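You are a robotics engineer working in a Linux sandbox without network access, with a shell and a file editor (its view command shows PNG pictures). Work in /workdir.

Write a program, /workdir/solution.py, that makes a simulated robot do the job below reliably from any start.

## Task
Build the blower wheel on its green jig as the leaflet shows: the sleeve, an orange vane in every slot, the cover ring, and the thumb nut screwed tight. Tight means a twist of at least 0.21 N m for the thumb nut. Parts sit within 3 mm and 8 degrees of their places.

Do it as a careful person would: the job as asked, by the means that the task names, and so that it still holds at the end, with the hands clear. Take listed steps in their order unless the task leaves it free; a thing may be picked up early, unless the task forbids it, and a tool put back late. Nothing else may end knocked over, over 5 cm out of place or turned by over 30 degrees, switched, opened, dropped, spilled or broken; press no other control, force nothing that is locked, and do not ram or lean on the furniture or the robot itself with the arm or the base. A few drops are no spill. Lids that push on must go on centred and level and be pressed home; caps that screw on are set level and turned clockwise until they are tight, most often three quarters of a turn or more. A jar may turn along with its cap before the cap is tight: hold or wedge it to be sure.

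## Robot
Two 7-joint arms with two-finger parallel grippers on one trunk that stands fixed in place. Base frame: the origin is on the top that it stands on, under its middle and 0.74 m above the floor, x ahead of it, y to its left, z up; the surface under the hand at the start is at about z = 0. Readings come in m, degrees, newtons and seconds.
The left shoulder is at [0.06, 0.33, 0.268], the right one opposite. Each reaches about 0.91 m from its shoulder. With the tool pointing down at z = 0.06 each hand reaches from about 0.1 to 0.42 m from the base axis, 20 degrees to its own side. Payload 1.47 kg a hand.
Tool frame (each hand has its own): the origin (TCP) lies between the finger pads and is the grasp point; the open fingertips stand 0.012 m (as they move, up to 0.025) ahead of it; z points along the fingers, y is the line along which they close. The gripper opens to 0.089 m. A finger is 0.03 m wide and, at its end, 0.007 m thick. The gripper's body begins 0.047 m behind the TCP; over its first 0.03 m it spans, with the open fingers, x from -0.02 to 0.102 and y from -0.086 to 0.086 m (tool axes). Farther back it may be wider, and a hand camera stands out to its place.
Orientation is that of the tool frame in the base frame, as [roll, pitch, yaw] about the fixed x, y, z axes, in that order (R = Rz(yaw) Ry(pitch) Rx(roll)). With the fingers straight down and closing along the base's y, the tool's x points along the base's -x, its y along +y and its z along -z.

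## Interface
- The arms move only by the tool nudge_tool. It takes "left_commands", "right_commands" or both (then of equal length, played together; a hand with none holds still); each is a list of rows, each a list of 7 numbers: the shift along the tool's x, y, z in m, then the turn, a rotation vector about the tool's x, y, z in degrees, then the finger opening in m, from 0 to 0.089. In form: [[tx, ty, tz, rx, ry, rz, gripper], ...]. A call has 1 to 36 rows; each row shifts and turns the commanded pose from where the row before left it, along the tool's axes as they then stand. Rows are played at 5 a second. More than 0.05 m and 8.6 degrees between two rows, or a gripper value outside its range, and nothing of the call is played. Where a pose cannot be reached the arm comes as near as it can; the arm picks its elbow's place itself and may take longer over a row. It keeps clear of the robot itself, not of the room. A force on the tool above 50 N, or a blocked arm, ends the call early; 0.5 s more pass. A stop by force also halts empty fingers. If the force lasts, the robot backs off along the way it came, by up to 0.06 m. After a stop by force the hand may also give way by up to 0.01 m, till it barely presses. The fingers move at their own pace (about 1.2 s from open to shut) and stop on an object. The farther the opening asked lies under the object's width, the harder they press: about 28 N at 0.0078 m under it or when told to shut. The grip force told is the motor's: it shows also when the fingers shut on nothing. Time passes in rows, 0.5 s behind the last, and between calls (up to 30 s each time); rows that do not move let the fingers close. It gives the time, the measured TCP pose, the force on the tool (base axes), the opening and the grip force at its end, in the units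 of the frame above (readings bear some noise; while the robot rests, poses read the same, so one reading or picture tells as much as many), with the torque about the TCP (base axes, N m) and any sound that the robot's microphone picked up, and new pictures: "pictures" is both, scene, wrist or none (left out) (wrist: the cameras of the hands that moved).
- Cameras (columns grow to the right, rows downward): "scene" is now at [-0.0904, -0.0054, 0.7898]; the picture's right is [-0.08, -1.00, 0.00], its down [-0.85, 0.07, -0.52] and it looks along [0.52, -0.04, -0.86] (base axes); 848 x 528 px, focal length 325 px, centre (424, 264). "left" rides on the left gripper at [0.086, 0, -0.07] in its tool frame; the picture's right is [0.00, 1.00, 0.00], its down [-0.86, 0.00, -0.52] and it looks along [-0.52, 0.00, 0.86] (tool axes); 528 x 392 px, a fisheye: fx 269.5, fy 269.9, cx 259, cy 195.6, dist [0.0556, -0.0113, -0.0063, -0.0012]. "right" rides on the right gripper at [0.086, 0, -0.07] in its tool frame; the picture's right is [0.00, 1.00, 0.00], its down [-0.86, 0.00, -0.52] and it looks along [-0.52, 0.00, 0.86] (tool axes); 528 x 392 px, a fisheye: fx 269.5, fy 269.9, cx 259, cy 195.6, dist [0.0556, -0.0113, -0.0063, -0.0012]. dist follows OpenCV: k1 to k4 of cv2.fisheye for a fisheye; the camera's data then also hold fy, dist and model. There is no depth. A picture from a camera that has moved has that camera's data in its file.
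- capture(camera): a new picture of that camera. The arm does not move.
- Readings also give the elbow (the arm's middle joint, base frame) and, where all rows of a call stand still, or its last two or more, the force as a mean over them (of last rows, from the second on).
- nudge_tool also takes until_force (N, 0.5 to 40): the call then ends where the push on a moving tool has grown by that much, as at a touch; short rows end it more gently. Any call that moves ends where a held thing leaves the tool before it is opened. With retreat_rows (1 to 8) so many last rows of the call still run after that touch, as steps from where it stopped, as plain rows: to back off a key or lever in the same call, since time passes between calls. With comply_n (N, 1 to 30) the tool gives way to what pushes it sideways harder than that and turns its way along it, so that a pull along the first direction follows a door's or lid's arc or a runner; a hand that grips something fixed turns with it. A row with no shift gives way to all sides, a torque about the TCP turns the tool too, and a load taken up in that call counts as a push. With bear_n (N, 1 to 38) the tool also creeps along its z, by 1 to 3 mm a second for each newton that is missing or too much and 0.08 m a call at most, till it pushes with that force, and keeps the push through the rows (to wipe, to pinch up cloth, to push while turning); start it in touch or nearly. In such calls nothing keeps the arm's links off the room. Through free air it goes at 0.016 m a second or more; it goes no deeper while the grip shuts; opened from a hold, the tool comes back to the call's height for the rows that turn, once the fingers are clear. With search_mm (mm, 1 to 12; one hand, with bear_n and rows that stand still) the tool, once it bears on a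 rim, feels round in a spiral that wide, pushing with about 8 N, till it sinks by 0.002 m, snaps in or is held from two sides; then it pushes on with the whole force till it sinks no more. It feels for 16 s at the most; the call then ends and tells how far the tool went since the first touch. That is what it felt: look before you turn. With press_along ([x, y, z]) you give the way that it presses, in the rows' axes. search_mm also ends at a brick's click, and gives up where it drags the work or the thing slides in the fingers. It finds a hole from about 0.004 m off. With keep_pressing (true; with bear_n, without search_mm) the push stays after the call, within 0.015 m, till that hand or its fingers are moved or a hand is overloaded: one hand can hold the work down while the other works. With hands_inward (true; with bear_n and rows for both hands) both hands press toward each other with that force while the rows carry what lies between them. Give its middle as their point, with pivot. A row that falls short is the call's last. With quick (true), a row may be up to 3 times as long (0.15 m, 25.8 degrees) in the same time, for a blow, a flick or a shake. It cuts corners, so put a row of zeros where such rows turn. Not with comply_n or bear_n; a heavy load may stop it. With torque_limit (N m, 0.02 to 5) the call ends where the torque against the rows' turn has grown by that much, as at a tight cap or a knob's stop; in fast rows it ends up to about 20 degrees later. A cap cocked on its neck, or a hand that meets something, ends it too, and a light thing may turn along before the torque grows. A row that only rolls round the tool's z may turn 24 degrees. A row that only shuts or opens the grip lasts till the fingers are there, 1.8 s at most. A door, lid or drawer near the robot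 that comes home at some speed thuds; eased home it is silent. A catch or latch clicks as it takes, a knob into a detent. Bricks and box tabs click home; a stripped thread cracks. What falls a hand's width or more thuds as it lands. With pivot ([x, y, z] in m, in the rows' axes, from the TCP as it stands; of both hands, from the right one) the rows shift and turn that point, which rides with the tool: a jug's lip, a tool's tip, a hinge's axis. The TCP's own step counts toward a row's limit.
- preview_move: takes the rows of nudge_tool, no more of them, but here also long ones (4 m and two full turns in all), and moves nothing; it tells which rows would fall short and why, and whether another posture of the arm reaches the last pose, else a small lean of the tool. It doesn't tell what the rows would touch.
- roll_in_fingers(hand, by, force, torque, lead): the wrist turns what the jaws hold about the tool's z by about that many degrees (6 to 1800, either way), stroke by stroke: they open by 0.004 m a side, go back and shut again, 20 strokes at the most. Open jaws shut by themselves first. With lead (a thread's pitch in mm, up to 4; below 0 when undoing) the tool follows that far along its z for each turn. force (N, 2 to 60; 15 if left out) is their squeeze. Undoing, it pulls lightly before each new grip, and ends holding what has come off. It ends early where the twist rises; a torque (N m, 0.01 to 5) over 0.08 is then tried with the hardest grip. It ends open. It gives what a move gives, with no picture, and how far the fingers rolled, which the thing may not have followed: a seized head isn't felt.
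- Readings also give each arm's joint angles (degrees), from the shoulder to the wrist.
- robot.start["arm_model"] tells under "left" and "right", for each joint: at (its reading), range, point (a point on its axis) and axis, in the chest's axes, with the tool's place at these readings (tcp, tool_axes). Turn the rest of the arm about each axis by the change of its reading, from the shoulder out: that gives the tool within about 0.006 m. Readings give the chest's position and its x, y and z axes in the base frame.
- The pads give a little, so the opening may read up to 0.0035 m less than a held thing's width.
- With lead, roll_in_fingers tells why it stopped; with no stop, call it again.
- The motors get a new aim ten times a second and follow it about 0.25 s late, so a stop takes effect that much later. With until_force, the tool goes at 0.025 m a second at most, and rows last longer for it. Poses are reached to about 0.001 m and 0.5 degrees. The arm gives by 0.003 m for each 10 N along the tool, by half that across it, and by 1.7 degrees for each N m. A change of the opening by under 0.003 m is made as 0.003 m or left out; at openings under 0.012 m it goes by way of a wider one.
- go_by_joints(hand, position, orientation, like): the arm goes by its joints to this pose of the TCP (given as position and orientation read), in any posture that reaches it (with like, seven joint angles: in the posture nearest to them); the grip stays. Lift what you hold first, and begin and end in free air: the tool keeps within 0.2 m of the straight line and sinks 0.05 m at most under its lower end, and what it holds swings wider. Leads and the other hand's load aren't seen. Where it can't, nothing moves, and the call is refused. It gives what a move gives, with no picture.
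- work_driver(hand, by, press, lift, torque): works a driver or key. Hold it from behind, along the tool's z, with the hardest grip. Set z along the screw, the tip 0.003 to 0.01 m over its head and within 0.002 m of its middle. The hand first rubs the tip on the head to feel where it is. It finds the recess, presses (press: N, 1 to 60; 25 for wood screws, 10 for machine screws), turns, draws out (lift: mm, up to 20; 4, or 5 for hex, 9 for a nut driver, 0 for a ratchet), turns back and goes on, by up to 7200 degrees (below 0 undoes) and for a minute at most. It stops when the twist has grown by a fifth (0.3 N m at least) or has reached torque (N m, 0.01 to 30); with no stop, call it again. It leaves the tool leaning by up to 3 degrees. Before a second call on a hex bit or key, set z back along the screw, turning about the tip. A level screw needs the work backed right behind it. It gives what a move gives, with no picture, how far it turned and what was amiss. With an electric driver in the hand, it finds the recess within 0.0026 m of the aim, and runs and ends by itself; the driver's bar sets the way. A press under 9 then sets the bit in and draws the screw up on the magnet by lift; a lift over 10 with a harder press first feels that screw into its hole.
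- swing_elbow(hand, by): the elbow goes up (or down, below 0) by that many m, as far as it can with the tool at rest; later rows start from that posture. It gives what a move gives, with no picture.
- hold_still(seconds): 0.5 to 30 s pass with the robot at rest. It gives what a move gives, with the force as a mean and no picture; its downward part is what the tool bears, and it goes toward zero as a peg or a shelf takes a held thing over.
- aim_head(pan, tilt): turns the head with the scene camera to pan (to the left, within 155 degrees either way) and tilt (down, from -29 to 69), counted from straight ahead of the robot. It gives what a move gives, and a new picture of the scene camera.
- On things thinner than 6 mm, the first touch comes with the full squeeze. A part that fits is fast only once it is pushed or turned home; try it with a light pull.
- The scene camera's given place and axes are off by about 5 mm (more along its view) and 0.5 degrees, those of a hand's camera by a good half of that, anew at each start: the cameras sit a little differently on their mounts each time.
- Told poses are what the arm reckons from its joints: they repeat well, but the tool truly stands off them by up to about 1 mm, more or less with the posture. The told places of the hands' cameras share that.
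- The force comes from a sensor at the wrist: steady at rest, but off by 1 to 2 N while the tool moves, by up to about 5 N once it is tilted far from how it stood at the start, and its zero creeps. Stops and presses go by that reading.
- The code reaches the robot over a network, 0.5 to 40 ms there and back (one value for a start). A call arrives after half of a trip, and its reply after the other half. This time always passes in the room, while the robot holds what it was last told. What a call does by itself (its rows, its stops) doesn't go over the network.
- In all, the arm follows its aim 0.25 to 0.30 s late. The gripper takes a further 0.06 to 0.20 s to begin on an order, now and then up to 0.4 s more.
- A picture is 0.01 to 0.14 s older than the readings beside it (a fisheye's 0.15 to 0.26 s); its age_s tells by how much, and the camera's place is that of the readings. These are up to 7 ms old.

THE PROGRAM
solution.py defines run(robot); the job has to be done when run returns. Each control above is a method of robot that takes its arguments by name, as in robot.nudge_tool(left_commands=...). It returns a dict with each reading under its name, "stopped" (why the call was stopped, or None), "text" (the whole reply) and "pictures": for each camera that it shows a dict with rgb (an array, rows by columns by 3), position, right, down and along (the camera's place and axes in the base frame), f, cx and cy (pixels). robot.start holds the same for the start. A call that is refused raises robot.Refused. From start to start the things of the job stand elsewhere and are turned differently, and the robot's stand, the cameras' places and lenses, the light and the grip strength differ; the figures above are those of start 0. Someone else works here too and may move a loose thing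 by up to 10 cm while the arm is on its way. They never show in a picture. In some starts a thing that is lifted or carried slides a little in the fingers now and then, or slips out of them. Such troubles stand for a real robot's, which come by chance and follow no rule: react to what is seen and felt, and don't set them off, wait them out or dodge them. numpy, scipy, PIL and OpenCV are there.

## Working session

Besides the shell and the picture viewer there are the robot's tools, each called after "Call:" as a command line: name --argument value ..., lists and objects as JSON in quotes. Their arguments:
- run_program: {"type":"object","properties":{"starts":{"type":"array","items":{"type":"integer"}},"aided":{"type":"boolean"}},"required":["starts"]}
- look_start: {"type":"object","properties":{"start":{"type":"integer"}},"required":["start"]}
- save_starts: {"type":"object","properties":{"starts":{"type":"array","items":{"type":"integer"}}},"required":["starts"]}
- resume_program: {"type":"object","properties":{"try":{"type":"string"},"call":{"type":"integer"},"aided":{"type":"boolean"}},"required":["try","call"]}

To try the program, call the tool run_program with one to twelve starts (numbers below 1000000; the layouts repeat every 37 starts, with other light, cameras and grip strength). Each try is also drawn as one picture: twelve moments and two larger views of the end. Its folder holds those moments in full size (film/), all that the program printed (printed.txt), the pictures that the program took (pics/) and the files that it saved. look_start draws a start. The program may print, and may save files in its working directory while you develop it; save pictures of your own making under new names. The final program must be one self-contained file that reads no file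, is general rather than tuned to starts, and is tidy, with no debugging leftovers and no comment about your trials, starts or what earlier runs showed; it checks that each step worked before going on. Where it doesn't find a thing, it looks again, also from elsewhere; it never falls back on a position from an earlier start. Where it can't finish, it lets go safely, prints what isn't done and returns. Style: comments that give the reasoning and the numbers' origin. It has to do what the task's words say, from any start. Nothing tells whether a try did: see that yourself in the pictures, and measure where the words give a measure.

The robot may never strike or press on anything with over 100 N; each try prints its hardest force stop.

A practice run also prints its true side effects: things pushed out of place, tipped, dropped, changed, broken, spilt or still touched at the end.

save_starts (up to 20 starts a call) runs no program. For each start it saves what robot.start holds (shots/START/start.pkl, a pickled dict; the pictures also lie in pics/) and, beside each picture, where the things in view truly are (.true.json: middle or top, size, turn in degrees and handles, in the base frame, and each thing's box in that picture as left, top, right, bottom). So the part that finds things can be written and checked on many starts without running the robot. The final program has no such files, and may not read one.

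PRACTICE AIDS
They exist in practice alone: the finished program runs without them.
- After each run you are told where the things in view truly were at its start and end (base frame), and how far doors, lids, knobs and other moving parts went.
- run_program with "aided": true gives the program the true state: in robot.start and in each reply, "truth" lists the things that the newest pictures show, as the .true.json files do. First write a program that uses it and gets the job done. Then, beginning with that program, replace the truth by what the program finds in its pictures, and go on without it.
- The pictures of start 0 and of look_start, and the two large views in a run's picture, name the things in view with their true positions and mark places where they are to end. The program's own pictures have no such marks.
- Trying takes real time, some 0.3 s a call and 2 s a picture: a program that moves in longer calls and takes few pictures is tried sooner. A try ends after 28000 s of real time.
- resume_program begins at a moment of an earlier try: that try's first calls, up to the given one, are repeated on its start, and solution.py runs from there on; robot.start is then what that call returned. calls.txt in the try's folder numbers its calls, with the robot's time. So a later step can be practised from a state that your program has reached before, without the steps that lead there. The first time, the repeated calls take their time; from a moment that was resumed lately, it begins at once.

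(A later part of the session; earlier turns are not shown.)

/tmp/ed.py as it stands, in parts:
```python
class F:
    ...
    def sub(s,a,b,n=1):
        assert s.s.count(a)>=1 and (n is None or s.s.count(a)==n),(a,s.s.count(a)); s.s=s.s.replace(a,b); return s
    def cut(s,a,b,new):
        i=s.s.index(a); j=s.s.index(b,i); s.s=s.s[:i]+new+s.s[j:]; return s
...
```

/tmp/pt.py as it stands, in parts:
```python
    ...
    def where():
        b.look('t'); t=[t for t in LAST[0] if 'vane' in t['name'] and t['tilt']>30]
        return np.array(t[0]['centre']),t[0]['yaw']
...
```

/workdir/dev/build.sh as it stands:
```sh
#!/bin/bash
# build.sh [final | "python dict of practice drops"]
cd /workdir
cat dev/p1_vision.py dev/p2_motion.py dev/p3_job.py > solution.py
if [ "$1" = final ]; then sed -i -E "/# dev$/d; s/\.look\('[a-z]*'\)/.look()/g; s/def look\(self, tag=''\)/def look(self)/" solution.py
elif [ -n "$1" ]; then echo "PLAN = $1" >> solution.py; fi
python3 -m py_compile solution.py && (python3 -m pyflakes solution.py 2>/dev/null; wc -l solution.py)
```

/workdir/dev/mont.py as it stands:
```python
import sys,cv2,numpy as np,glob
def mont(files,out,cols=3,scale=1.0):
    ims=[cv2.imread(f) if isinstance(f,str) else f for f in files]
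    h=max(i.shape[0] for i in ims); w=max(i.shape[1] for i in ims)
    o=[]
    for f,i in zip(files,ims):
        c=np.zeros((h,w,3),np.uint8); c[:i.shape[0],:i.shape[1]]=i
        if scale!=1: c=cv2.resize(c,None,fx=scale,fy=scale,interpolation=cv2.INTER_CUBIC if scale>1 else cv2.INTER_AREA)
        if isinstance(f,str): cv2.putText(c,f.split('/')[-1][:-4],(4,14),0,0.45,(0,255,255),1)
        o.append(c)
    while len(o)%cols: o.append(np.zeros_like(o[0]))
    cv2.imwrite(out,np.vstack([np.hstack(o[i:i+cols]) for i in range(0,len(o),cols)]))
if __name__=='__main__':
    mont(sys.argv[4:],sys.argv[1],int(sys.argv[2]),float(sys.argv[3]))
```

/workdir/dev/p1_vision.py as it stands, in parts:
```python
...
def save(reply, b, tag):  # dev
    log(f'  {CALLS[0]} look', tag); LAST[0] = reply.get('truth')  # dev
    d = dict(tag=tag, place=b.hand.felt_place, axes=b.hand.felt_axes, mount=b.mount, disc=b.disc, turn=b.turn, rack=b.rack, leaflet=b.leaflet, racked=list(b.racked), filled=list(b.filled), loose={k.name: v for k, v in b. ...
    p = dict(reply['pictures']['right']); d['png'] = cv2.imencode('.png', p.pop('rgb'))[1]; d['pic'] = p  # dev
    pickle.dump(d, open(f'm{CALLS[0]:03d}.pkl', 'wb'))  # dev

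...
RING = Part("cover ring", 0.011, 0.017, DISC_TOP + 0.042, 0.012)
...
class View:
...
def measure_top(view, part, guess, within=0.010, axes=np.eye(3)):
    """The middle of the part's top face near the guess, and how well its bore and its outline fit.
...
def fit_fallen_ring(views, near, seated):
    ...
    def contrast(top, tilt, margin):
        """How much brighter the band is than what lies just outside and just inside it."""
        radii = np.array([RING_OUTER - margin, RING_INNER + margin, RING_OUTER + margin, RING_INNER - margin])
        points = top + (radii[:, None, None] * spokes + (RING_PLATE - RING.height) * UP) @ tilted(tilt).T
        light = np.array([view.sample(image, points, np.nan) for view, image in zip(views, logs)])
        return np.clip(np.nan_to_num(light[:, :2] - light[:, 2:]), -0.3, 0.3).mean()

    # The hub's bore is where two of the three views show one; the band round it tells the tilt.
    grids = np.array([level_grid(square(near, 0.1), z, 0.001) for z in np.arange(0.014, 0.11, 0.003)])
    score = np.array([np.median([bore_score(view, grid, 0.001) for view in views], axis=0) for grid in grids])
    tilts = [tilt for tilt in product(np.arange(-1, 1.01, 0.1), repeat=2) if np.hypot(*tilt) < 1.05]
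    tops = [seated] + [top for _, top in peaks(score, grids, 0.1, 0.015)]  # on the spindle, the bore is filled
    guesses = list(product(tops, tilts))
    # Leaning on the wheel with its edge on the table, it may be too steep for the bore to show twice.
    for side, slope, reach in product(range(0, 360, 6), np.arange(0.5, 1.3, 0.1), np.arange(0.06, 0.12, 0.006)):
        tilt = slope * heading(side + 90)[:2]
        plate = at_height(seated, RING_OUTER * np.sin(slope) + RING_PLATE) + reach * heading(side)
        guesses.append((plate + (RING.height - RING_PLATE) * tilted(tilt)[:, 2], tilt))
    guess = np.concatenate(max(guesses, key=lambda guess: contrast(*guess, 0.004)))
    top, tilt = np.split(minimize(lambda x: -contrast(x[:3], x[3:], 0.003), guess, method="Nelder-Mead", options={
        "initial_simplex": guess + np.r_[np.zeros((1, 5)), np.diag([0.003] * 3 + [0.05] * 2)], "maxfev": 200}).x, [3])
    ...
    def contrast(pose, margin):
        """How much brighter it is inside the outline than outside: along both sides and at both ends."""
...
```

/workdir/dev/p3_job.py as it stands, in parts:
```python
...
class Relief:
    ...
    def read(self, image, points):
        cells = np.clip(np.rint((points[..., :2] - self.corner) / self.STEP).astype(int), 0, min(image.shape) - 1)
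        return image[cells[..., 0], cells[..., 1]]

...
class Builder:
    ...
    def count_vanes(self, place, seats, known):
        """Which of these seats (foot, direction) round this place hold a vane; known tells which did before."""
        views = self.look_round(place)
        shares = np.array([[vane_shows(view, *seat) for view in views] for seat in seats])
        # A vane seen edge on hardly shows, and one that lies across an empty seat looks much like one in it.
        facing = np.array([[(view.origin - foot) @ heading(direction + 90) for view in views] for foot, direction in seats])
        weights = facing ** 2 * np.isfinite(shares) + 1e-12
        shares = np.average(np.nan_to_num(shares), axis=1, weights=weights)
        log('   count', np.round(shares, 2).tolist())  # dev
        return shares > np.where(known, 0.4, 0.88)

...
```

```bash
cd /workdir && cat /tmp/tr.py; cat /tmp/ed.py; cat dev/notes.sh; cat dev/rep.py; cat dev/mk.py; cat /tmp/t_nut.py; grep -n "def fit_fallen_ring" -A32 dev/p1_v5.py
```

```text
import sys; sys.path.insert(0,'/workdir/dev')
from dl import *
import dl
from multiprocessing import Pool
def job(run):
    try: ds=recs(run,'round')
    except Exception: return []
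    out=[]; i=0; cnt=0
    while i<len(ds)-2:
        g=ds[i:i+3]
        if max(apart(d['place'],g[0]['place']) for d in g)>0.01 or g[2]['n']-g[0]['n']>10: i+=1; continue
        i+=3; d=g[0]
        T=[t for x in g for t in (x.get('truth') or []) if 'ring' in t['name']]
        if not T or len(d['filled'])<12 or 'cover ring' in d['loose'] or cnt>1: continue
        t=T[0]
        if apart(t['centre'],d['place'])>0.12: continue
        cnt+=1; L=[]; dl.log=lambda *a:L.append(a); t0=time.time()
        r=fit_fallen_ring([View(x['pic'],x['mount']) for x in g],at_height(d['place'],0.017),at_height(d['disc'],0.084))
        out.append(f"{run[:3]}:{run[9:]} tilt {t['tilt']}: "+('NONE' if r is None else f"e={np.linalg.norm(r[0]-0.0085*r[1][:,2]-t['centre'])*1000:.1f}")+f" {L[-1][2]} c{L[-1][4]:.2f}")
    return out
print(*sum(Pool(2).map(job,[os.path.basename(f) for f in sorted(glob.glob('/workdir/runs/042*')+glob.glob('/workdir/runs/036*'))]),[]),sep='; ')
class F:
    def __init__(s,p): s.p='/workdir/dev/'+p; s.s=open(s.p).read()
    def sub(s,a,b,n=1):
        assert s.s.count(a)>=1 and (n is None or s.s.count(a)==n),(a,s.s.count(a)); s.s=s.s.replace(a,b); return s
    def cut(s,a,b,new):
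        i=s.s.index(a); j=s.s.index(b,i); s.s=s.s[:i]+new+s.s[j:]; return s
    def save(s): open(s.p,'w').write(s.s)
#!/bin/bash
for f in $(ls -d /workdir/runs/$1_start* | sort -t t -k3 -n); do echo "== ${f##*_}"; grep -E "^(NOTE|TRUE|TROUBLE|CRASH)" $f/log.txt | sed -E 's/NOTE //; s/ +/ /g; s/\[ /[/g; s/ \]/]/g' | grep -v -E "^(dev$|racked|$2#)" | cut -c1-${3:-170} | tail -${4:-60}; done
import sys,glob,re
# short report of the logs of one run
n=lambda s:[float(x) for x in re.findall(r'-?\d+\.?\d*(?:e-?\d+)?',s)]
for f in sorted(glob.glob(f'/workdir/runs/{sys.argv[1]}_start*/log.txt'),key=lambda f:int(f.split('start')[1].split('/')[0])):
    L=open(f).read().split('\n'); out=[]; pv=0; vane=False
    for l in L:
        t=l.split()
        if not t: continue
        if t[0]=='corner':
            y,z=n(l)[:2]
            if abs(y)>0.001 or abs(z)>0.0029: out.append(f'c({y*1000:.1f},{z*1000:.1f})')
        elif t[0]=='VANE': vane=True
        elif t[0]=='searched':
            z=n(l)[2]; out[-1]+='s' if abs(z)<1 else f's{-z:.0f}'
        elif t[0]=='sunk':
            d=None if t[1]=='None' else (n(l)[1]-z if 0 else n(l)[1])
            if d is None or d>-0.004: out.append(f'<sunk {d}>')
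        elif t[0]=='shift':
            g=n(l); vane=False
            if max(map(abs,g[:2]))>1.2 or g[3]<0.6: out.append(f'[h{g[0]:.1f},{g[1]:.1f} fit{g[3]:.1f}]')
        elif t[0]=='left': out.append(('v' if abs(float(t[1]))<1 else f'v{float(t[1]):.0f}') if vane else f'L{float(t[1]):.1f}')
        elif t[0]=='rolled':
            if t[1]!='None': out.append('R'+('!' if 'torque asked' in l else l[10:60])+l.split('left')[-1].split()[0])
        elif t[0]=='preview:': pv+=1
        elif t[0] in('TROUBLE','NOTE'): out.append('<'+l.strip().replace('NOTE ','')[:70]+'>')
        elif t[0]=='sight' and (n(l)[-2]<=0.4 or sum(n(l)[-2:])<=0.75): out.append('<lost '+t[1]+'>')
    print(f.split('/')[-2].split('start')[1]+':',' '.join(out),f'pv{pv}' if pv else '')
# mk.py run:call[,run:call...] test.py [plan]: solution.py that goes on from one of these looks with the test's body
import sys,pickle,subprocess,numpy as np
cases,test=sys.argv[1:3]; subprocess.run(['/workdir/dev/build.sh']+sys.argv[3:4],stdout=subprocess.DEVNULL)
S=[]
for c in cases.split(','):
    run,n=c.split(':')
    d=pickle.load(open(f'/workdir/runs/{run}/m{int(n):03d}.pkl','rb'))
    S.append((int(n),d['place'],{k:d[k] for k in 'disc turn mount rack leaflet racked filled loose'.split()},
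      float([l for l in open(f'/workdir/runs/{run}/calls.txt') if l.split()[0]==n][0].split()[1])))
open('/workdir/solution.py','a').write(f'''
def run(robot):
    n, _, st, _ = min(pickle.loads({pickle.dumps(S)!r}), key=lambda s: abs(s[3] - robot.start['time_s']) + 1000 * np.linalg.norm(s[1] - robot.start['right_position']))
    robot = Counted(robot); CALLS[0] = n
    b = Builder(robot)
    b.__dict__.update(st); b.loose = {{p: st['loose'][p.name] for p in (SLEEVE, RING, NUT) if p.name in st['loose']}}
    if b.filled: b.wheel_top = 0.07
    DROP['plan'] = dict(PLAN); DROP['rng'] = np.random.default_rng(1)
    try: test(b)
    except Exception:
        import traceback; log('CRASH', traceback.format_exc()[-300:].replace('\\n', '|'))
'''+open(test).read())
def test(b):
    b.mounted=[SLEEVE]
    h=b.hand
    t=b.attempt(b.free_nut); log('NOTE', t, h.reply['text'])
508:def fit_fallen_ring(views, near):
509-    """The middle of the hub's top and the axes of a ring that lies on anything near this place; or None."""
510-    logs = [np.log(view.light + 15) for view in views]
511-    spokes = heading(np.arange(0, 360, 6))
512-
513-    def tilted(tilt):
514-        return Rotation.from_rotvec([*tilt, 0]).as_matrix()
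515-
516-    def contrast(top, tilt, margin):
517-        """How much brighter the band is than what lies just outside and just inside it."""
518-        radii = np.array([RING_OUTER - margin, RING_INNER + margin, RING_OUTER + margin, RING_INNER - margin])
519-        points = top + (radii[:, None, None] * spokes + (RING_PLATE - RING.height) * UP) @ tilted(tilt).T
520-        light = np.array([view.sample(image, points, np.nan) for view, image in zip(views, logs)])
521-        return np.clip(np.nan_to_num(light[:, :2] - light[:, 2:]), -0.3, 0.3).mean()
522-
523-    # The hub's bore is where two of the three views show one; the band round it tells the tilt.
524-    grids = np.array([level_grid(square(near, 0.1), z, 0.001) for z in np.arange(0.014, 0.11, 0.003)])
525-    score = np.array([np.median([bore_score(view, grid, 0.001) for view in views], axis=0) for grid in grids])
526-    tilts = [tilt for tilt in product(np.arange(-1, 1.01, 0.1), repeat=2) if np.hypot(*tilt) < 1.05]
527-    tops = [near] + [top for _, top in peaks(score, grids, 0.1, 0.015)]  # on the spindle, the bore is filled
528-    top, tilt = max(product(tops, tilts), key=lambda guess: contrast(*guess, 0.004))
529-    for margin in (0.003, 0.0015):
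530-        fits = [(view.origin, *measure_top(view, RING, top, 0.004, tilted(tilt))) for view in views]
531-        top = meeting([(origin, seen - origin) for origin, seen, bore, _ in fits if bore > 0.4], top)
532-        tilt = minimize(lambda t: -contrast(top, t, margin), tilt, method="Nelder-Mead",
533-                        options={"initial_simplex": tilt + np.array([[0, 0], [0.05, 0], [0, 0.05]]), "maxfev": 60}).x
534-    log('NOTE ring', mm(top), np.degrees(np.hypot(*tilt)).round(1), np.degrees(tilt).round(), round(contrast(top, tilt, 0.003), 2), [round(f[2], 2) for f in fits])  # dev
535-    return (top, tilted(tilt)) if contrast(top, tilt, 0.003) > 0.12 else None
536-
537-
538-def fit_flipped_nut(views, near):
539-    """Boxes through a nut that lies flat near this place, one for each way to grip it across."""
540-    lines = []
```

```bash
cd /workdir && cat dev/dl.py; cat dev/crop.py | head -30; grep -E "NOTE ring|TRUE|round" runs/042_start43/log.txt | tail -24 | cut -c1-160
```

```text
import sys,glob,json,os,pickle
cwd=os.getcwd(); os.chdir('/tmp'); sys.path.insert(0,'/workdir/dev')
exec(open('/workdir/solution.py').read()); os.chdir(cwd)
from mont import mont
def recs(run,tags=None):
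    """records of a run, with their pictures"""
    ms=sorted(glob.glob(f'/workdir/runs/{run}/m[0-9]*.pkl'),key=lambda f:int(os.path.basename(f)[1:-4]))
    ps=[f for f in sorted(glob.glob(f'/workdir/runs/{run}/pics/*_right.png'),key=lambda f:int(os.path.basename(f).split('_')[0])) if not f.endswith('/000_right.png')]
    out=[]
    for i,m in enumerate(ms):
        d=pickle.load(open(m,'rb')); d['n']=int(os.path.basename(m)[1:-4])
        if tags and d['tag'] not in tags.split(','): continue
        if 'png' in d:
            p=d['pic']; p['rgb']=cv2.imdecode(d['png'],1)
        else:
            p=json.load(open(ps[i][:-4]+'.json')); p['rgb']=cv2.imread(ps[i])[...,::-1].copy()
        d['pic']=p; out.append(d)
    return out
import sys; sys.path.insert(0,'/workdir/dev')
from dl import *
# crop.py run[,run] tags x0,x1,y0,y1 cols scale [first last]
runs,tags,box,cols,scale=sys.argv[1:6]; x0,x1,y0,y1=map(int,box.split(','))
lo,hi=(int(sys.argv[6]),int(sys.argv[7])) if len(sys.argv)>6 else (0,9999)
ims=[]
for run in runs.split(','):
  for d in recs(run,None if tags=='all' else tags):
    if lo<=d['n']<=hi:
        im=cv2.resize(d['pic']['rgb'][y0:y1,x0:x1,::-1],None,fx=float(scale),fy=float(scale),interpolation=cv2.INTER_CUBIC if float(scale)>=1 else cv2.INTER_AREA)
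        cv2.putText(im,f"{run.split('start')[1]}:{d['n']} {d['tag']}",(3,13),0,0.45,(0,255,255),1); ims.append(im)
mont(ims,'/tmp/m.png',int(cols)); print(len(ims))
  447 look round
  450 look round
NOTE ring [ 313.7 -144.    26. ] 62.2 [ 6. 62.] 0.05 [0.0, 0.0, 0.0]
TRUE [([306.0, -158.0, 68.0], 5.0, 57)]
  461 look round
  464 look round
  467 look round
NOTE ring [ 231.62 -237.92   58.45] 50.4 [ 19. -47.] 0.05 [0.45, 0.0, 0.0]
TRUE [([306.0, -158.0, 68.0], 5.0, 57)]
  470 look round
  473 look round
  476 look round
NOTE ring [ 313.7 -144.    26. ] 63.1 [ 7. 63.] 0.05 [0.0, 0.28, 0.0]
TRUE [([306.0, -158.0, 68.0], 5.0, 57)]
  487 look round
  490 look round
  493 look round
NOTE ring [ 316.9  -146.42   20.  ] 58.9 [-42.  41.] 0.05 [0.0, 0.27, 0.0]
TRUE [([306.0, -158.0, 68.0], 5.0, 57)]
  496 look round
  499 look round
  502 look round
NOTE ring [ 240.16 -250.13   52.89] 12.7 [  5. -12.] 0.04 [0.47, 0.38, 0.0]
TRUE [([306.0, -158.0, 68.0], 5.0, 57)]
```

```bash
cd /workdir && python3 dev/crop.py 042_start43 round 0,528,0,392 3 0.8 470 476
```

```text
3
```

View /tmp/m.png

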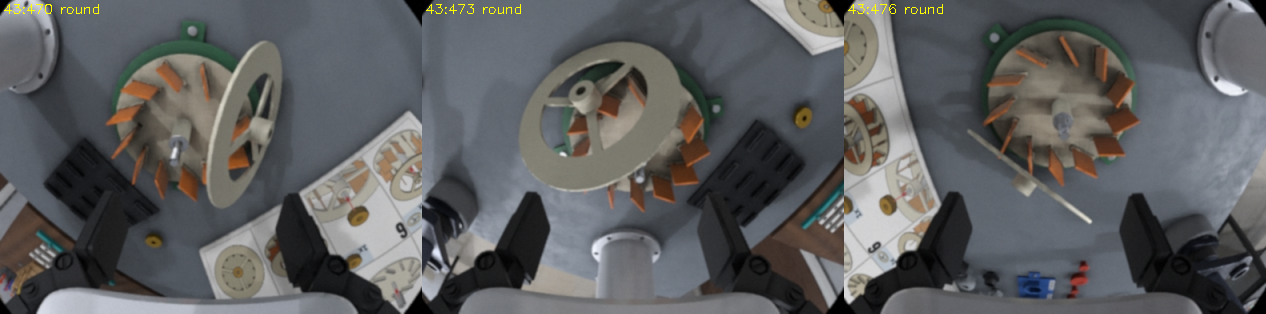

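```bash
cd /workdir && python3 - <<'E'
exec(open('/tmp/ed.py').read())
F('p1_vision.py').cut("    guesses = list(product(tops, tilts))","    for margin in (0.003, 0.0015):\n        fits = [(view.origin, *measure_top(view, RING","    top, tilt = max(product(tops, tilts), key=lambda guess: contrast(*guess, 0.004))\n").save()
F('p3_job.py').sub("np.where(known, 0.4, 0.88)","np.where(known, 0.5, 0.88)").save()
E
dev/build.sh && python3 /tmp/tr.py; dev/build.sh "{'vane':1,'sleeve':1,'cover ring':1,'thumb nut':1}"
```

```text
1861 solution.py
036:0 tilt 0: e=0.7 1.0 c0.29; 036:0 tilt 13: e=0.9 13.2 c0.29; 036:2 tilt 3: e=0.3 2.0 c0.29; 036:2 tilt 0: e=0.5 0.6 c0.29; 036:3 tilt 0: e=1.3 0.4 c0.29; 036:33 tilt 33: NONE 5.6 c0.05; 036:33 tilt 33: e=1.0 32.4 c0.25; 036:34 tilt 0: e=0.3 0.9 c0.29; 036:34 tilt 28: e=0.4 27.0 c0.24; 036:36 tilt 0: e=0.7 0.7 c0.29; 036:36 tilt 0: e=1.3 0.5 c0.29; 036:6 tilt 0: e=0.8 0.9 c0.29; 036:6 tilt 13: e=0.5 13.5 c0.29; 042:38 tilt 0: e=0.8 0.8 c0.29; 042:41 tilt 43: e=1.5 43.2 c0.24; 042:41 tilt 0: NONE 48.5 c0.08; 042:43 tilt 57: NONE 9.1 c0.03; 042:43 tilt 57: NONE 7.7 c0.04; 042:52 tilt 0: e=0.6 1.0 c0.29; 042:52 tilt 0: NONE 26.0 c0.11; 042:55 tilt 0: e=1.5 0.9 c0.29; 042:55 tilt 0: e=1.5 0.9 c0.29; 042:57 tilt 0: e=0.8 0.9 c0.29; 042:57 tilt 0: e=1.4 0.9 c0.29; 042:59 tilt 0: e=1.3 0.8 c0.29; 042:59 tilt 0: NONE 13.2 c0.10; 042:62 tilt 0: e=0.7 0.4 c0.29
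1862 solution.py
```

Call:
run_program --starts '[41,46,48,52,59,44,47,50,53,56]' --aided true

```text
start 41: the program ran to its end; ended at 575 s after 354 calls; force stops 0; side effects: none; picture: runs/044_start41/film.png
truly, at the start (base frame, m): orange vane middle [0.234, -0.313, 0.027], turned 0.0 degrees; orange vane middle [0.234, -0.351, 0.027], turned 0.0 degrees; orange vane middle [0.234, -0.389, 0.027], turned 0.0 degrees; orange vane middle [0.234, -0.427, 0.027], turned 0.0 degrees; orange vane middle [0.29, -0.313, 0.027], turned 0.0 degrees; orange vane middle [0.29, -0.351, 0.027], turned 0.0 degrees; orange vane middle [0.29, -0.389, 0.027], turned 0.0 degrees; orange vane middle [0.29, -0.427, 0.027], turned 0.0 degrees; orange vane middle [0.346, -0.313, 0.027], turned 0.0 degrees; orange vane middle [0.346, -0.351, 0.027], turned 0.0 degrees; orange vane middle [0.346, -0.389, 0.027], turned 0.0 degrees; orange vane middle [0.346, -0.427, 0.027], turned 0.0 degrees; spacer sleeve middle [0.125, -0.127, 0.021], turned -48.0 degrees; cover ring middle [0.26, 0.029, 0.009], turned -79.0 degrees; thumb nut middle [0.486, -0.347, 0.007], turned 107.0 degrees; leaflet middle [0.505, -0.074, 0.133], turned -85.0 degrees
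truly, at the end (base frame, m): orange vane middle [0.234, -0.313, 0.027], turned 0.0 degrees; orange vane middle [0.234, -0.351, 0.027], turned 0.0 degrees; orange vane middle [0.234, -0.389, 0.027], turned 0.0 degrees; orange vane middle [0.234, -0.427, 0.027], turned 0.0 degrees; orange vane middle [0.29, -0.313, 0.027], turned 0.0 degrees; orange vane middle [0.29, -0.351, 0.027], turned 0.0 degrees; orange vane middle [0.29, -0.389, 0.027], turned 0.0 degrees; orange vane middle [0.29, -0.427, 0.027], turned 0.0 degrees; orange vane middle [0.346, -0.313, 0.027], turned 0.0 degrees; orange vane middle [0.346, -0.351, 0.027], turned 0.0 degrees; orange vane middle [0.346, -0.389, 0.027], turned 0.0 degrees; orange vane middle [0.346, -0.427, 0.027], turned 0.0 degrees; spacer sleeve middle [0.007, -0.097, 0.008], turned -95.0 degrees; cover ring middle [0.26, 0.029, 0.009], turned -79.0 degrees; thumb nut middle [0.486, -0.347, 0.007], turned 107.0 degrees; hanger spine middle [0.385, -0.6, 0.015], turned 0.0 degrees
Trouble: dev.
Trouble: the sleeve cannot be found or reached.
Trouble: the sleeve cannot be found or reached.
Trouble: the sleeve cannot be found or reached.
Trouble: a move was cut short (the arm fell short).
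Trouble: the sleeve cannot be found or reached.
Trouble: the sleeve cannot be found or reached.
Trouble: the sleeve cannot be found or reached.
Given up because the sleeve cannot be found or reached. Not done: setting the sleeve, keeping the nut in reach, setting the vanes, setting the cover ring, turning its spokes as shown, screwing the thumb nut tight.

start 46: the program ran to its end; ended at 1184 s after 517 calls; force stops 0; side effects: none; picture: runs/044_start46/film.png
truly, at the start (base frame, m): orange vane middle [0.184, -0.313, 0.027], turned 0.0 degrees; orange vane middle [0.184, -0.351, 0.027], turned 0.0 degrees; orange vane middle [0.184, -0.389, 0.027], turned 0.0 degrees; orange vane middle [0.184, -0.427, 0.027], turned 0.0 degrees; orange vane middle [0.24, -0.313, 0.027], turned 0.0 degrees; orange vane middle [0.24, -0.351, 0.027], turned 0.0 degrees; orange vane middle [0.24, -0.389, 0.027], turned 0.0 degrees; orange vane middle [0.24, -0.427, 0.027], turned 0.0 degrees; orange vane middle [0.296, -0.313, 0.027], turned 0.0 degrees; orange vane middle [0.296, -0.351, 0.027], turned 0.0 degrees; orange vane middle [0.296, -0.389, 0.027], turned 0.0 degrees; orange vane middle [0.296, -0.427, 0.027], turned 0.0 degrees; spacer sleeve middle [0.381, -0.421, 0.021], turned 21.0 degrees; cover ring middle [0.281, 0.044, 0.009], turned -137.0 degrees; thumb nut middle [0.114, -0.222, 0.007], turned -53.0 degrees; leaflet middle [0.523, -0.168, 0.133], turned -89.0 degrees
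truly, at the end (base frame, m): orange vane middle [0.167, -0.176, 0.046], turned 36.0 degrees; orange vane middle [0.176, -0.205, 0.046], turned 66.0 degrees; orange vane middle [0.197, -0.226, 0.046], turned 96.0 degrees; orange vane middle [0.175, -0.147, 0.046], turned 5.0 degrees; orange vane middle [0.227, -0.233, 0.046], turned 126.0 degrees; orange vane middle [0.255, -0.225, 0.046], turned -24.0 degrees; orange vane middle [0.276, -0.203, 0.046], turned 6.0 degrees; orange vane middle [0.283, -0.174, 0.046], turned 36.0 degrees; orange vane middle [0.275, -0.145, 0.046], turned 66.0 degrees; orange vane middle [0.252, -0.125, 0.046], turned 96.0 degrees; orange vane middle [0.224, -0.117, 0.046], turned 126.0 degrees; orange vane middle [0.195, -0.125, 0.046], turned -24.0 degrees; spacer sleeve middle [0.226, -0.175, 0.046], turned 53.0 degrees; cover ring middle [0.225, -0.176, 0.075], turned 149.0 degrees; thumb nut middle [0.225, -0.175, 0.091], turned -79.0 degrees; wheel disc middle [0.225, -0.175, 0.053], turned -89.0 degrees
Trouble: dev.
Trouble: the fingers meet something on their way round the thumb nut.
Trouble: dev.
Trouble: it slipped out of the fingers.
Trouble: dev.
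Trouble: dev.
The wheel is built and the thumb nut is tight.

start 48: the program ran to its end; ended at 842 s after 377 calls; force stops 1, the hardest at 129 N; side effects: none; picture: runs/044_start48/film.png
truly, at the start (base frame, m): orange vane middle [0.234, -0.313, 0.027], turned 0.0 degrees; orange vane middle [0.234, -0.351, 0.027], turned 0.0 degrees; orange vane middle [0.234, -0.389, 0.027], turned 0.0 degrees; orange vane middle [0.234, -0.427, 0.027], turned 0.0 degrees; orange vane middle [0.29, -0.313, 0.027], turned 0.0 degrees; orange vane middle [0.29, -0.351, 0.027], turned 0.0 degrees; orange vane middle [0.29, -0.389, 0.027], turned 0.0 degrees; orange vane middle [0.29, -0.427, 0.027], turned 0.0 degrees; orange vane middle [0.346, -0.313, 0.027], turned 0.0 degrees; orange vane middle [0.346, -0.351, 0.027], turned 0.0 degrees; orange vane middle [0.346, -0.389, 0.027], turned 0.0 degrees; orange vane middle [0.346, -0.427, 0.027], turned 0.0 degrees; spacer sleeve middle [0.422, -0.23, 0.021], turned 78.0 degrees; cover ring middle [0.312, 0.036, 0.009], turned 83.0 degrees; thumb nut middle [0.421, -0.13, 0.007], turned -155.0 degrees; leaflet middle [0.569, -0.175, 0.133], turned -90.0 degrees
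truly, at the end (base frame, m): orange vane middle [0.274, -0.117, 0.046], turned 126.0 degrees; orange vane middle [0.245, -0.125, 0.046], turned -24.0 degrees; orange vane middle [0.276, -0.233, 0.046], turned -54.0 degrees; orange vane middle [0.305, -0.225, 0.046], turned -24.0 degrees; orange vane middle [0.326, -0.203, 0.046], turned 6.0 degrees; orange vane middle [0.333, -0.174, 0.046], turned 36.0 degrees; orange vane middle [0.325, -0.145, 0.046], turned 66.0 degrees; orange vane middle [0.303, -0.124, 0.046], turned 96.0 degrees; orange vane middle [0.224, -0.147, 0.046], turned 6.0 degrees; orange vane middle [0.217, -0.176, 0.046], turned 36.0 degrees; orange vane middle [0.225, -0.205, 0.046], turned 66.0 degrees; orange vane middle [0.247, -0.226, 0.046], turned 96.0 degrees; spacer sleeve middle [0.275, -0.175, 0.046], turned 39.0 degrees; cover ring middle [0.275, -0.175, 0.075], turned 30.0 degrees; thumb nut middle [0.275, -0.175, 0.091], turned 169.0 degrees; wheel disc middle [0.275, -0.175, 0.053], turned -89.0 degrees
Trouble: dev.
Trouble: dev.
Trouble: dev.
Trouble: dev.
The wheel is built and the thumb nut is tight.

start 52: the program ran to its end; ended at 1084 s after 467 calls; force stops 0; side effects: none; picture: runs/044_start52/film.png
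truly, at the start (base frame, m): orange vane middle [0.234, -0.263, 0.027], turned 0.0 degrees; orange vane middle [0.234, -0.301, 0.027], turned 0.0 degrees; orange vane middle [0.234, -0.339, 0.027], turned 0.0 degrees; orange vane middle [0.234, -0.377, 0.027], turned 0.0 degrees; orange vane middle [0.29, -0.263, 0.027], turned 0.0 degrees; orange vane middle [0.29, -0.301, 0.027], turned 0.0 degrees; orange vane middle [0.29, -0.339, 0.027], turned 0.0 degrees; orange vane middle [0.29, -0.377, 0.027], turned 0.0 degrees; orange vane middle [0.346, -0.263, 0.027], turned 0.0 degrees; orange vane middle [0.346, -0.301, 0.027], turned 0.0 degrees; orange vane middle [0.346, -0.339, 0.027], turned 0.0 degrees; orange vane middle [0.346, -0.377, 0.027], turned 0.0 degrees; spacer sleeve middle [0.425, 0.013, 0.021], turned -102.0 degrees; cover ring middle [0.305, 0.055, 0.009], turned 12.0 degrees; thumb nut middle [0.39, -0.217, 0.007], turned 84.0 degrees; hanger spine middle [0.385, -0.55, 0.015], turned 0.0 degrees
truly, at the end (base frame, m): orange vane middle [0.303, -0.175, 0.046], turned -26.0 degrees; orange vane middle [0.247, -0.075, 0.046], turned -25.0 degrees; orange vane middle [0.275, -0.068, 0.046], turned 125.0 degrees; orange vane middle [0.275, -0.183, 0.046], turned 125.0 degrees; orange vane middle [0.304, -0.075, 0.046], turned 95.0 degrees; orange vane middle [0.333, -0.125, 0.046], turned 35.0 degrees; orange vane middle [0.325, -0.154, 0.046], turned 5.0 degrees; orange vane middle [0.324, -0.096, 0.046], turned 65.0 degrees; orange vane middle [0.246, -0.175, 0.046], turned 95.0 degrees; orange vane middle [0.217, -0.124, 0.046], turned 35.0 degrees; orange vane middle [0.225, -0.096, 0.046], turned 4.0 degrees; orange vane middle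 [0.225, -0.154, 0.046], turned 65.0 degrees; spacer sleeve middle [0.275, -0.125, 0.046], turned 155.0 degrees; cover ring middle [0.275, -0.125, 0.075], turned 29.0 degrees; thumb nut middle [0.275, -0.125, 0.091], turned 85.0 degrees; wheel disc middle [0.275, -0.125, 0.053], turned -90.0 degrees
Trouble: dev.
Trouble: dev.
Trouble: it slipped out of the fingers.
Trouble: dev.
Trouble: dev.
The wheel is built and the thumb nut is tight.

start 59: the program ran to its end; ended at 958 s after 433 calls; force stops 0; side effects: none; picture: runs/044_start59/film.png
truly, at the start (base frame, m): orange vane middle [0.234, -0.313, 0.027], turned 0.0 degrees; orange vane middle [0.234, -0.351, 0.027], turned 0.0 degrees; orange vane middle [0.234, -0.389, 0.027], turned 0.0 degrees; orange vane middle [0.234, -0.427, 0.027], turned 0.0 degrees; orange vane middle [0.29, -0.313, 0.027], turned 0.0 degrees; orange vane middle [0.29, -0.351, 0.027], turned 0.0 degrees; orange vane middle [0.29, -0.389, 0.027], turned 0.0 degrees; orange vane middle [0.29, -0.427, 0.027], turned 0.0 degrees; orange vane middle [0.346, -0.313, 0.027], turned 0.0 degrees; orange vane middle [0.346, -0.351, 0.027], turned 0.0 degrees; orange vane middle [0.346, -0.389, 0.027], turned 0.0 degrees; orange vane middle [0.346, -0.427, 0.027], turned 0.0 degrees; spacer sleeve middle [0.435, 0.002, 0.021], turned 162.0 degrees; cover ring middle [0.249, 0.038, 0.009], turned -177.0 degrees; thumb nut middle [0.434, -0.425, 0.007], turned 133.0 degrees; leaflet middle [0.569, -0.175, 0.133], turned -90.0 degrees
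truly, at the end (base frame, m): orange vane middle [0.278, -0.117, 0.046], turned 122.0 degrees; orange vane middle [0.249, -0.124, 0.046], turned -27.0 degrees; orange vane middle [0.272, -0.234, 0.046], turned -57.0 degrees; orange vane middle [0.301, -0.227, 0.046], turned 153.0 degrees; orange vane middle [0.324, -0.206, 0.046], turned 2.0 degrees; orange vane middle [0.333, -0.178, 0.046], turned 33.0 degrees; orange vane middle [0.327, -0.148, 0.046], turned 62.0 degrees; orange vane middle [0.306, -0.126, 0.046], turned 92.0 degrees; orange vane middle [0.226, -0.144, 0.046], turned 3.0 degrees; orange vane middle [0.217, -0.172, 0.046], turned 33.0 degrees; orange vane middle [0.224, -0.202, 0.046], turned 62.0 degrees; orange vane middle [0.244, -0.224, 0.046], turned 93.0 degrees; spacer sleeve middle [0.275, -0.175, 0.046], turned 100.0 degrees; cover ring middle [0.275, -0.175, 0.075], turned 150.0 degrees; thumb nut middle [0.275, -0.175, 0.091], turned 169.0 degrees; wheel disc middle [0.275, -0.175, 0.053], turned -92.0 degrees
Trouble: dev.
Trouble: dev.
Trouble: dev.
Trouble: dev.
The wheel is built and the thumb nut is tight.

start 44: the program ran to its end; ended at 1168 s after 599 calls; force stops 0; side effects: none; picture: runs/044_start44/film.png
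truly, at the start (base frame, m): orange vane middle [0.184, -0.213, 0.027], turned 0.0 degrees; orange vane middle [0.184, -0.251, 0.027], turned 0.0 degrees; orange vane middle [0.184, -0.289, 0.027], turned 0.0 degrees; orange vane middle [0.184, -0.327, 0.027], turned 0.0 degrees; orange vane middle [0.24, -0.213, 0.027], turned 0.0 degrees; orange vane middle [0.24, -0.251, 0.027], turned 0.0 degrees; orange vane middle [0.24, -0.289, 0.027], turned 0.0 degrees; orange vane middle [0.24, -0.327, 0.027], turned 0.0 degrees; orange vane middle [0.296, -0.213, 0.027], turned 0.0 degrees; orange vane middle [0.296, -0.251, 0.027], turned 0.0 degrees; orange vane middle [0.296, -0.289, 0.027], turned 0.0 degrees; orange vane middle [0.296, -0.327, 0.027], turned 0.0 degrees; spacer sleeve middle [0.112, -0.189, 0.021], turned 175.0 degrees; cover ring middle [0.29, 0.129, 0.009], turned 47.0 degrees; thumb nut middle [0.289, -0.394, 0.007], turned -160.0 degrees; leaflet middle [0.517, -0.081, 0.133], turned -90.0 degrees
truly, at the end (base frame, m): 
Trouble: dev.
Trouble: dev.
Trouble: it slipped out of the fingers.
Trouble: it slipped out of the fingers.
Trouble: dev.
Trouble: dev.
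Trouble: the thumb nut cannot be found or reached.
Trouble: the thumb nut cannot be found or reached.
Trouble: the thumb nut cannot be found or reached.
Trouble: the thumb nut cannot be found or reached.
Trouble: the thumb nut cannot be found or reached.
Trouble: the thumb nut cannot be found or reached.
Trouble: the thumb nut cannot be found or reached.
Given up because the thumb nut cannot be found or reached. Not done: screwing the thumb nut tight.

start 47: the program ran to its end; ended at 846 s after 453 calls; force stops 0; side effects: none; picture: runs/044_start47/film.png
truly, at the start (base frame, m): orange vane middle [0.234, -0.363, 0.027], turned 0.0 degrees; orange vane middle [0.234, -0.401, 0.027], turned 0.0 degrees; orange vane middle [0.234, -0.439, 0.027], turned 0.0 degrees; orange vane middle [0.234, -0.477, 0.027], turned 0.0 degrees; orange vane middle [0.29, -0.363, 0.027], turned 0.0 degrees; orange vane middle [0.29, -0.401, 0.027], turned 0.0 degrees; orange vane middle [0.29, -0.439, 0.027], turned 0.0 degrees; orange vane middle [0.29, -0.477, 0.027], turned 0.0 degrees; orange vane middle [0.346, -0.363, 0.027], turned 0.0 degrees; orange vane middle [0.346, -0.401, 0.027], turned 0.0 degrees; orange vane middle [0.346, -0.439, 0.027], turned 0.0 degrees; orange vane middle [0.346, -0.477, 0.027], turned 0.0 degrees; spacer sleeve middle [0.428, -0.393, 0.021], turned 72.0 degrees; cover ring middle [0.349, -0.023, 0.009], turned -64.0 degrees; thumb nut middle [0.41, -0.171, 0.007], turned -112.0 degrees; leaflet middle [0.566, -0.188, 0.133], turned -91.0 degrees
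truly, at the end (base frame, m): orange vane middle [0.275, -0.167, 0.046], turned 125.0 degrees; orange vane middle [0.275, -0.283, 0.046], turned -55.0 degrees; orange vane middle [0.304, -0.275, 0.046], turned -25.0 degrees; orange vane middle [0.325, -0.196, 0.046], turned 65.0 degrees; orange vane middle [0.325, -0.254, 0.046], turned 5.0 degrees; orange vane middle [0.333, -0.225, 0.046], turned 35.0 degrees; orange vane middle [0.305, -0.175, 0.046], turned 95.0 degrees; orange vane middle [0.226, -0.196, 0.046], turned 4.0 degrees; orange vane middle [0.246, -0.175, 0.046], turned -25.0 degrees; orange vane middle [0.218, -0.225, 0.046], turned 35.0 degrees; orange vane middle [0.225, -0.254, 0.046], turned 65.0 degrees; orange vane middle [0.246, -0.275, 0.046], turned 95.0 degrees; spacer sleeve middle [0.276, -0.225, 0.046], turned -176.0 degrees; cover ring middle [0.276, -0.225, 0.076], turned -90.0 degrees; thumb nut middle [0.466, -0.214, 0.016], turned 158.0 degrees; wheel disc middle [0.275, -0.225, 0.053], turned -90.0 degrees
Trouble: dev.
Trouble: dev.
Trouble: dev.
Trouble: dev.
Trouble: the thumb nut cannot be found or reached.
Trouble: the thumb nut cannot be found or reached.
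Trouble: the thumb nut cannot be found or reached.
Trouble: the thumb nut cannot be found or reached.
Trouble: the thumb nut cannot be found or reached.
Trouble: the thumb nut cannot be found or reached.
Trouble: the thumb nut cannot be found or reached.
Given up because the thumb nut cannot be found or reached. Not done: screwing the thumb nut tight.

start 50: the program ran to its end; ended at 1123 s after 586 calls; force stops 0; side effects: none; picture: runs/044_start50/film.png
truly, at the start (base frame, m): orange vane middle [0.184, -0.263, 0.027], turned 0.0 degrees; orange vane middle [0.184, -0.301, 0.027], turned 0.0 degrees; orange vane middle [0.184, -0.339, 0.027], turned 0.0 degrees; orange vane middle [0.184, -0.377, 0.027], turned 0.0 degrees; orange vane middle [0.24, -0.263, 0.027], turned 0.0 degrees; orange vane middle [0.24, -0.301, 0.027], turned 0.0 degrees; orange vane middle [0.24, -0.339, 0.027], turned 0.0 degrees; orange vane middle [0.24, -0.377, 0.027], turned 0.0 degrees; orange vane middle [0.296, -0.263, 0.027], turned 0.0 degrees; orange vane middle [0.296, -0.301, 0.027], turned 0.0 degrees; orange vane middle [0.296, -0.339, 0.027], turned 0.0 degrees; orange vane middle [0.296, -0.377, 0.027], turned 0.0 degrees; spacer sleeve middle [0.336, -0.218, 0.021], turned 1.0 degrees; cover ring middle [0.269, 0.096, 0.009], turned 105.0 degrees; thumb nut middle [0.28, -0.442, 0.007], turned -106.0 degrees; leaflet middle [0.514, -0.134, 0.133], turned -94.0 degrees
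truly, at the end (base frame, m): orange vane middle [0.195, -0.175, 0.046], turned 93.0 degrees; orange vane middle [0.167, -0.124, 0.046], turned 34.0 degrees; orange vane middle [0.176, -0.095, 0.046], turned 4.0 degrees; orange vane middle [0.175, -0.153, 0.046], turned 64.0 degrees; orange vane middle [0.283, -0.126, 0.046], turned 34.0 degrees; orange vane middle [0.253, -0.176, 0.046], turned -26.0 degrees; orange vane middle [0.224, -0.183, 0.046], turned -56.0 degrees; orange vane middle [0.275, -0.155, 0.046], turned 4.0 degrees; orange vane middle [0.197, -0.075, 0.046], turned -26.0 degrees; orange vane middle [0.255, -0.075, 0.046], turned 94.0 degrees; orange vane middle [0.276, -0.097, 0.046], turned 65.0 degrees; orange vane middle [0.226, -0.067, 0.046], turned 124.0 degrees; spacer sleeve middle [0.226, -0.125, 0.046], turned 73.0 degrees; cover ring middle [0.225, -0.125, 0.076], turned 150.0 degrees; thumb nut middle [0.286, -0.32, 0.013], turned -102.0 degrees; wheel disc middle [0.225, -0.125, 0.053], turned -91.0 degrees
Trouble: dev.
Trouble: dev.
Trouble: dev.
Trouble: dev.
Trouble: the thumb nut lies out of reach.
Trouble: the thumb nut lies out of reach.
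Trouble: the thumb nut lies out of reach.
Trouble: the thumb nut lies out of reach.
Trouble: the thumb nut lies out of reach.
Trouble: the thumb nut lies out of reach.
Trouble: the thumb nut lies out of reach.
Given up because the thumb nut lies out of reach. Not done: screwing the thumb nut tight.

start 53: the program ran to its end; ended at 1137 s after 591 calls; force stops 0; side effects: none; picture: runs/044_start53/film.png
truly, at the start (base frame, m): orange vane middle [0.234, -0.313, 0.027], turned 0.0 degrees; orange vane middle [0.234, -0.351, 0.027], turned 0.0 degrees; orange vane middle [0.234, -0.389, 0.027], turned 0.0 degrees; orange vane middle [0.234, -0.427, 0.027], turned 0.0 degrees; orange vane middle [0.29, -0.313, 0.027], turned 0.0 degrees; orange vane middle [0.29, -0.351, 0.027], turned 0.0 degrees; orange vane middle [0.29, -0.389, 0.027], turned 0.0 degrees; orange vane middle [0.29, -0.427, 0.027], turned 0.0 degrees; orange vane middle [0.346, -0.313, 0.027], turned 0.0 degrees; orange vane middle [0.346, -0.351, 0.027], turned 0.0 degrees; orange vane middle [0.346, -0.389, 0.027], turned 0.0 degrees; orange vane middle [0.346, -0.427, 0.027], turned 0.0 degrees; spacer sleeve middle [0.419, -0.297, 0.021], turned 50.0 degrees; cover ring middle [0.34, 0.009, 0.009], turned -94.0 degrees; thumb nut middle [0.146, -0.482, 0.007], turned 71.0 degrees; wheel disc middle [0.275, -0.175, 0.053], turned -90.0 degrees
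truly, at the end (base frame, m): orange vane middle [0.274, -0.117, 0.046], turned 125.0 degrees; orange vane middle [0.246, -0.124, 0.046], turned -25.0 degrees; orange vane middle [0.275, -0.233, 0.046], turned -56.0 degrees; orange vane middle [0.303, -0.225, 0.046], turned 155.0 degrees; orange vane middle [0.325, -0.204, 0.046], turned 5.0 degrees; orange vane middle [0.333, -0.175, 0.046], turned 35.0 degrees; orange vane middle [0.325, -0.146, 0.046], turned 65.0 degrees; orange vane middle [0.304, -0.125, 0.046], turned 95.0 degrees; orange vane middle [0.224, -0.145, 0.046], turned 5.0 degrees; orange vane middle [0.217, -0.174, 0.046], turned 35.0 degrees; orange vane middle [0.224, -0.203, 0.046], turned 65.0 degrees; orange vane middle [0.245, -0.225, 0.046], turned 95.0 degrees; spacer sleeve middle [0.275, -0.175, 0.046], turned 4.0 degrees; cover ring middle [0.274, -0.175, 0.076], turned -90.0 degrees; thumb nut middle [0.244, -0.16, 0.036], turned -81.0 degrees; wheel disc middle [0.275, -0.175, 0.053], turned -90.0 degrees
Trouble: dev.
Trouble: dev.
Trouble: dev.
Trouble: the cover ring is no longer where it was seen.
Trouble: dev.
Trouble: the thumb nut cannot be found or reached.
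Trouble: the thumb nut cannot be found or reached.
Trouble: the thumb nut cannot be found or reached.
Trouble: the thumb nut cannot be found or reached.
Trouble: the thumb nut cannot be found or reached.
Trouble: the thumb nut cannot be found or reached.
Trouble: the thumb nut cannot be found or reached.
Given up because the thumb nut cannot be found or reached. Not done: screwing the thumb nut tight.

start 56: the program ran to its end; ended at 654 s after 384 calls; force stops 0; side effects: none; picture: runs/044_start56/film.png
truly, at the start (base frame, m): orange vane middle [0.184, -0.213, 0.027], turned 0.0 degrees; orange vane middle [0.184, -0.251, 0.027], turned 0.0 degrees; orange vane middle [0.184, -0.289, 0.027], turned 0.0 degrees; orange vane middle [0.184, -0.327, 0.027], turned 0.0 degrees; orange vane middle [0.24, -0.213, 0.027], turned 0.0 degrees; orange vane middle [0.24, -0.251, 0.027], turned 0.0 degrees; orange vane middle [0.24, -0.289, 0.027], turned 0.0 degrees; orange vane middle [0.24, -0.327, 0.027], turned 0.0 degrees; orange vane middle [0.296, -0.213, 0.027], turned 0.0 degrees; orange vane middle [0.296, -0.251, 0.027], turned 0.0 degrees; orange vane middle [0.296, -0.289, 0.027], turned 0.0 degrees; orange vane middle [0.296, -0.327, 0.027], turned 0.0 degrees; spacer sleeve middle [0.356, -0.21, 0.021], turned -72.0 degrees; cover ring middle [0.291, 0.135, 0.009], turned -12.0 degrees; thumb nut middle [0.356, -0.142, 0.007], turned -93.0 degrees; leaflet middle [0.515, -0.073, 0.133], turned -93.0 degrees
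truly, at the end (base frame, m): orange vane middle [0.184, -0.213, 0.027], turned 0.0 degrees; orange vane middle [0.184, -0.251, 0.027], turned 0.0 degrees; orange vane middle [0.184, -0.289, 0.027], turned 0.0 degrees; orange vane middle [0.184, -0.327, 0.027], turned 0.0 degrees; orange vane middle [0.24, -0.213, 0.027], turned 0.0 degrees; orange vane middle [0.24, -0.251, 0.027], turned 0.0 degrees; orange vane middle [0.24, -0.289, 0.027], turned 0.0 degrees; orange vane middle [0.24, -0.327, 0.027], turned 0.0 degrees; orange vane middle [0.296, -0.213, 0.027], turned 0.0 degrees; orange vane middle [0.296, -0.251, 0.027], turned 0.0 degrees; orange vane middle [0.296, -0.289, 0.027], turned 0.0 degrees; orange vane middle [0.296, -0.327, 0.027], turned 0.0 degrees; spacer sleeve middle [0.277, -0.066, 0.036], turned -47.0 degrees; cover ring middle [0.291, 0.135, 0.009], turned -12.0 degrees; thumb nut middle [0.356, -0.142, 0.007], turned -93.0 degrees; wheel disc middle [0.225, -0.075, 0.053], turned -90.0 degrees
Trouble: dev.
Trouble: a move was cut short (the arm fell short).
Trouble: the sleeve cannot be found or reached.
Trouble: the sleeve cannot be found or reached.
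Trouble: the sleeve cannot be found or reached.
Trouble: the sleeve cannot be found or reached.
Trouble: the sleeve cannot be found or reached.
Trouble: a move was cut short (the arm fell short).
Given up because a move was cut short (the arm fell short). Not done: setting the sleeve, keeping the nut in reach, setting the vanes, setting the cover ring, turning its spokes as shown, screwing the thumb nut tight.
```

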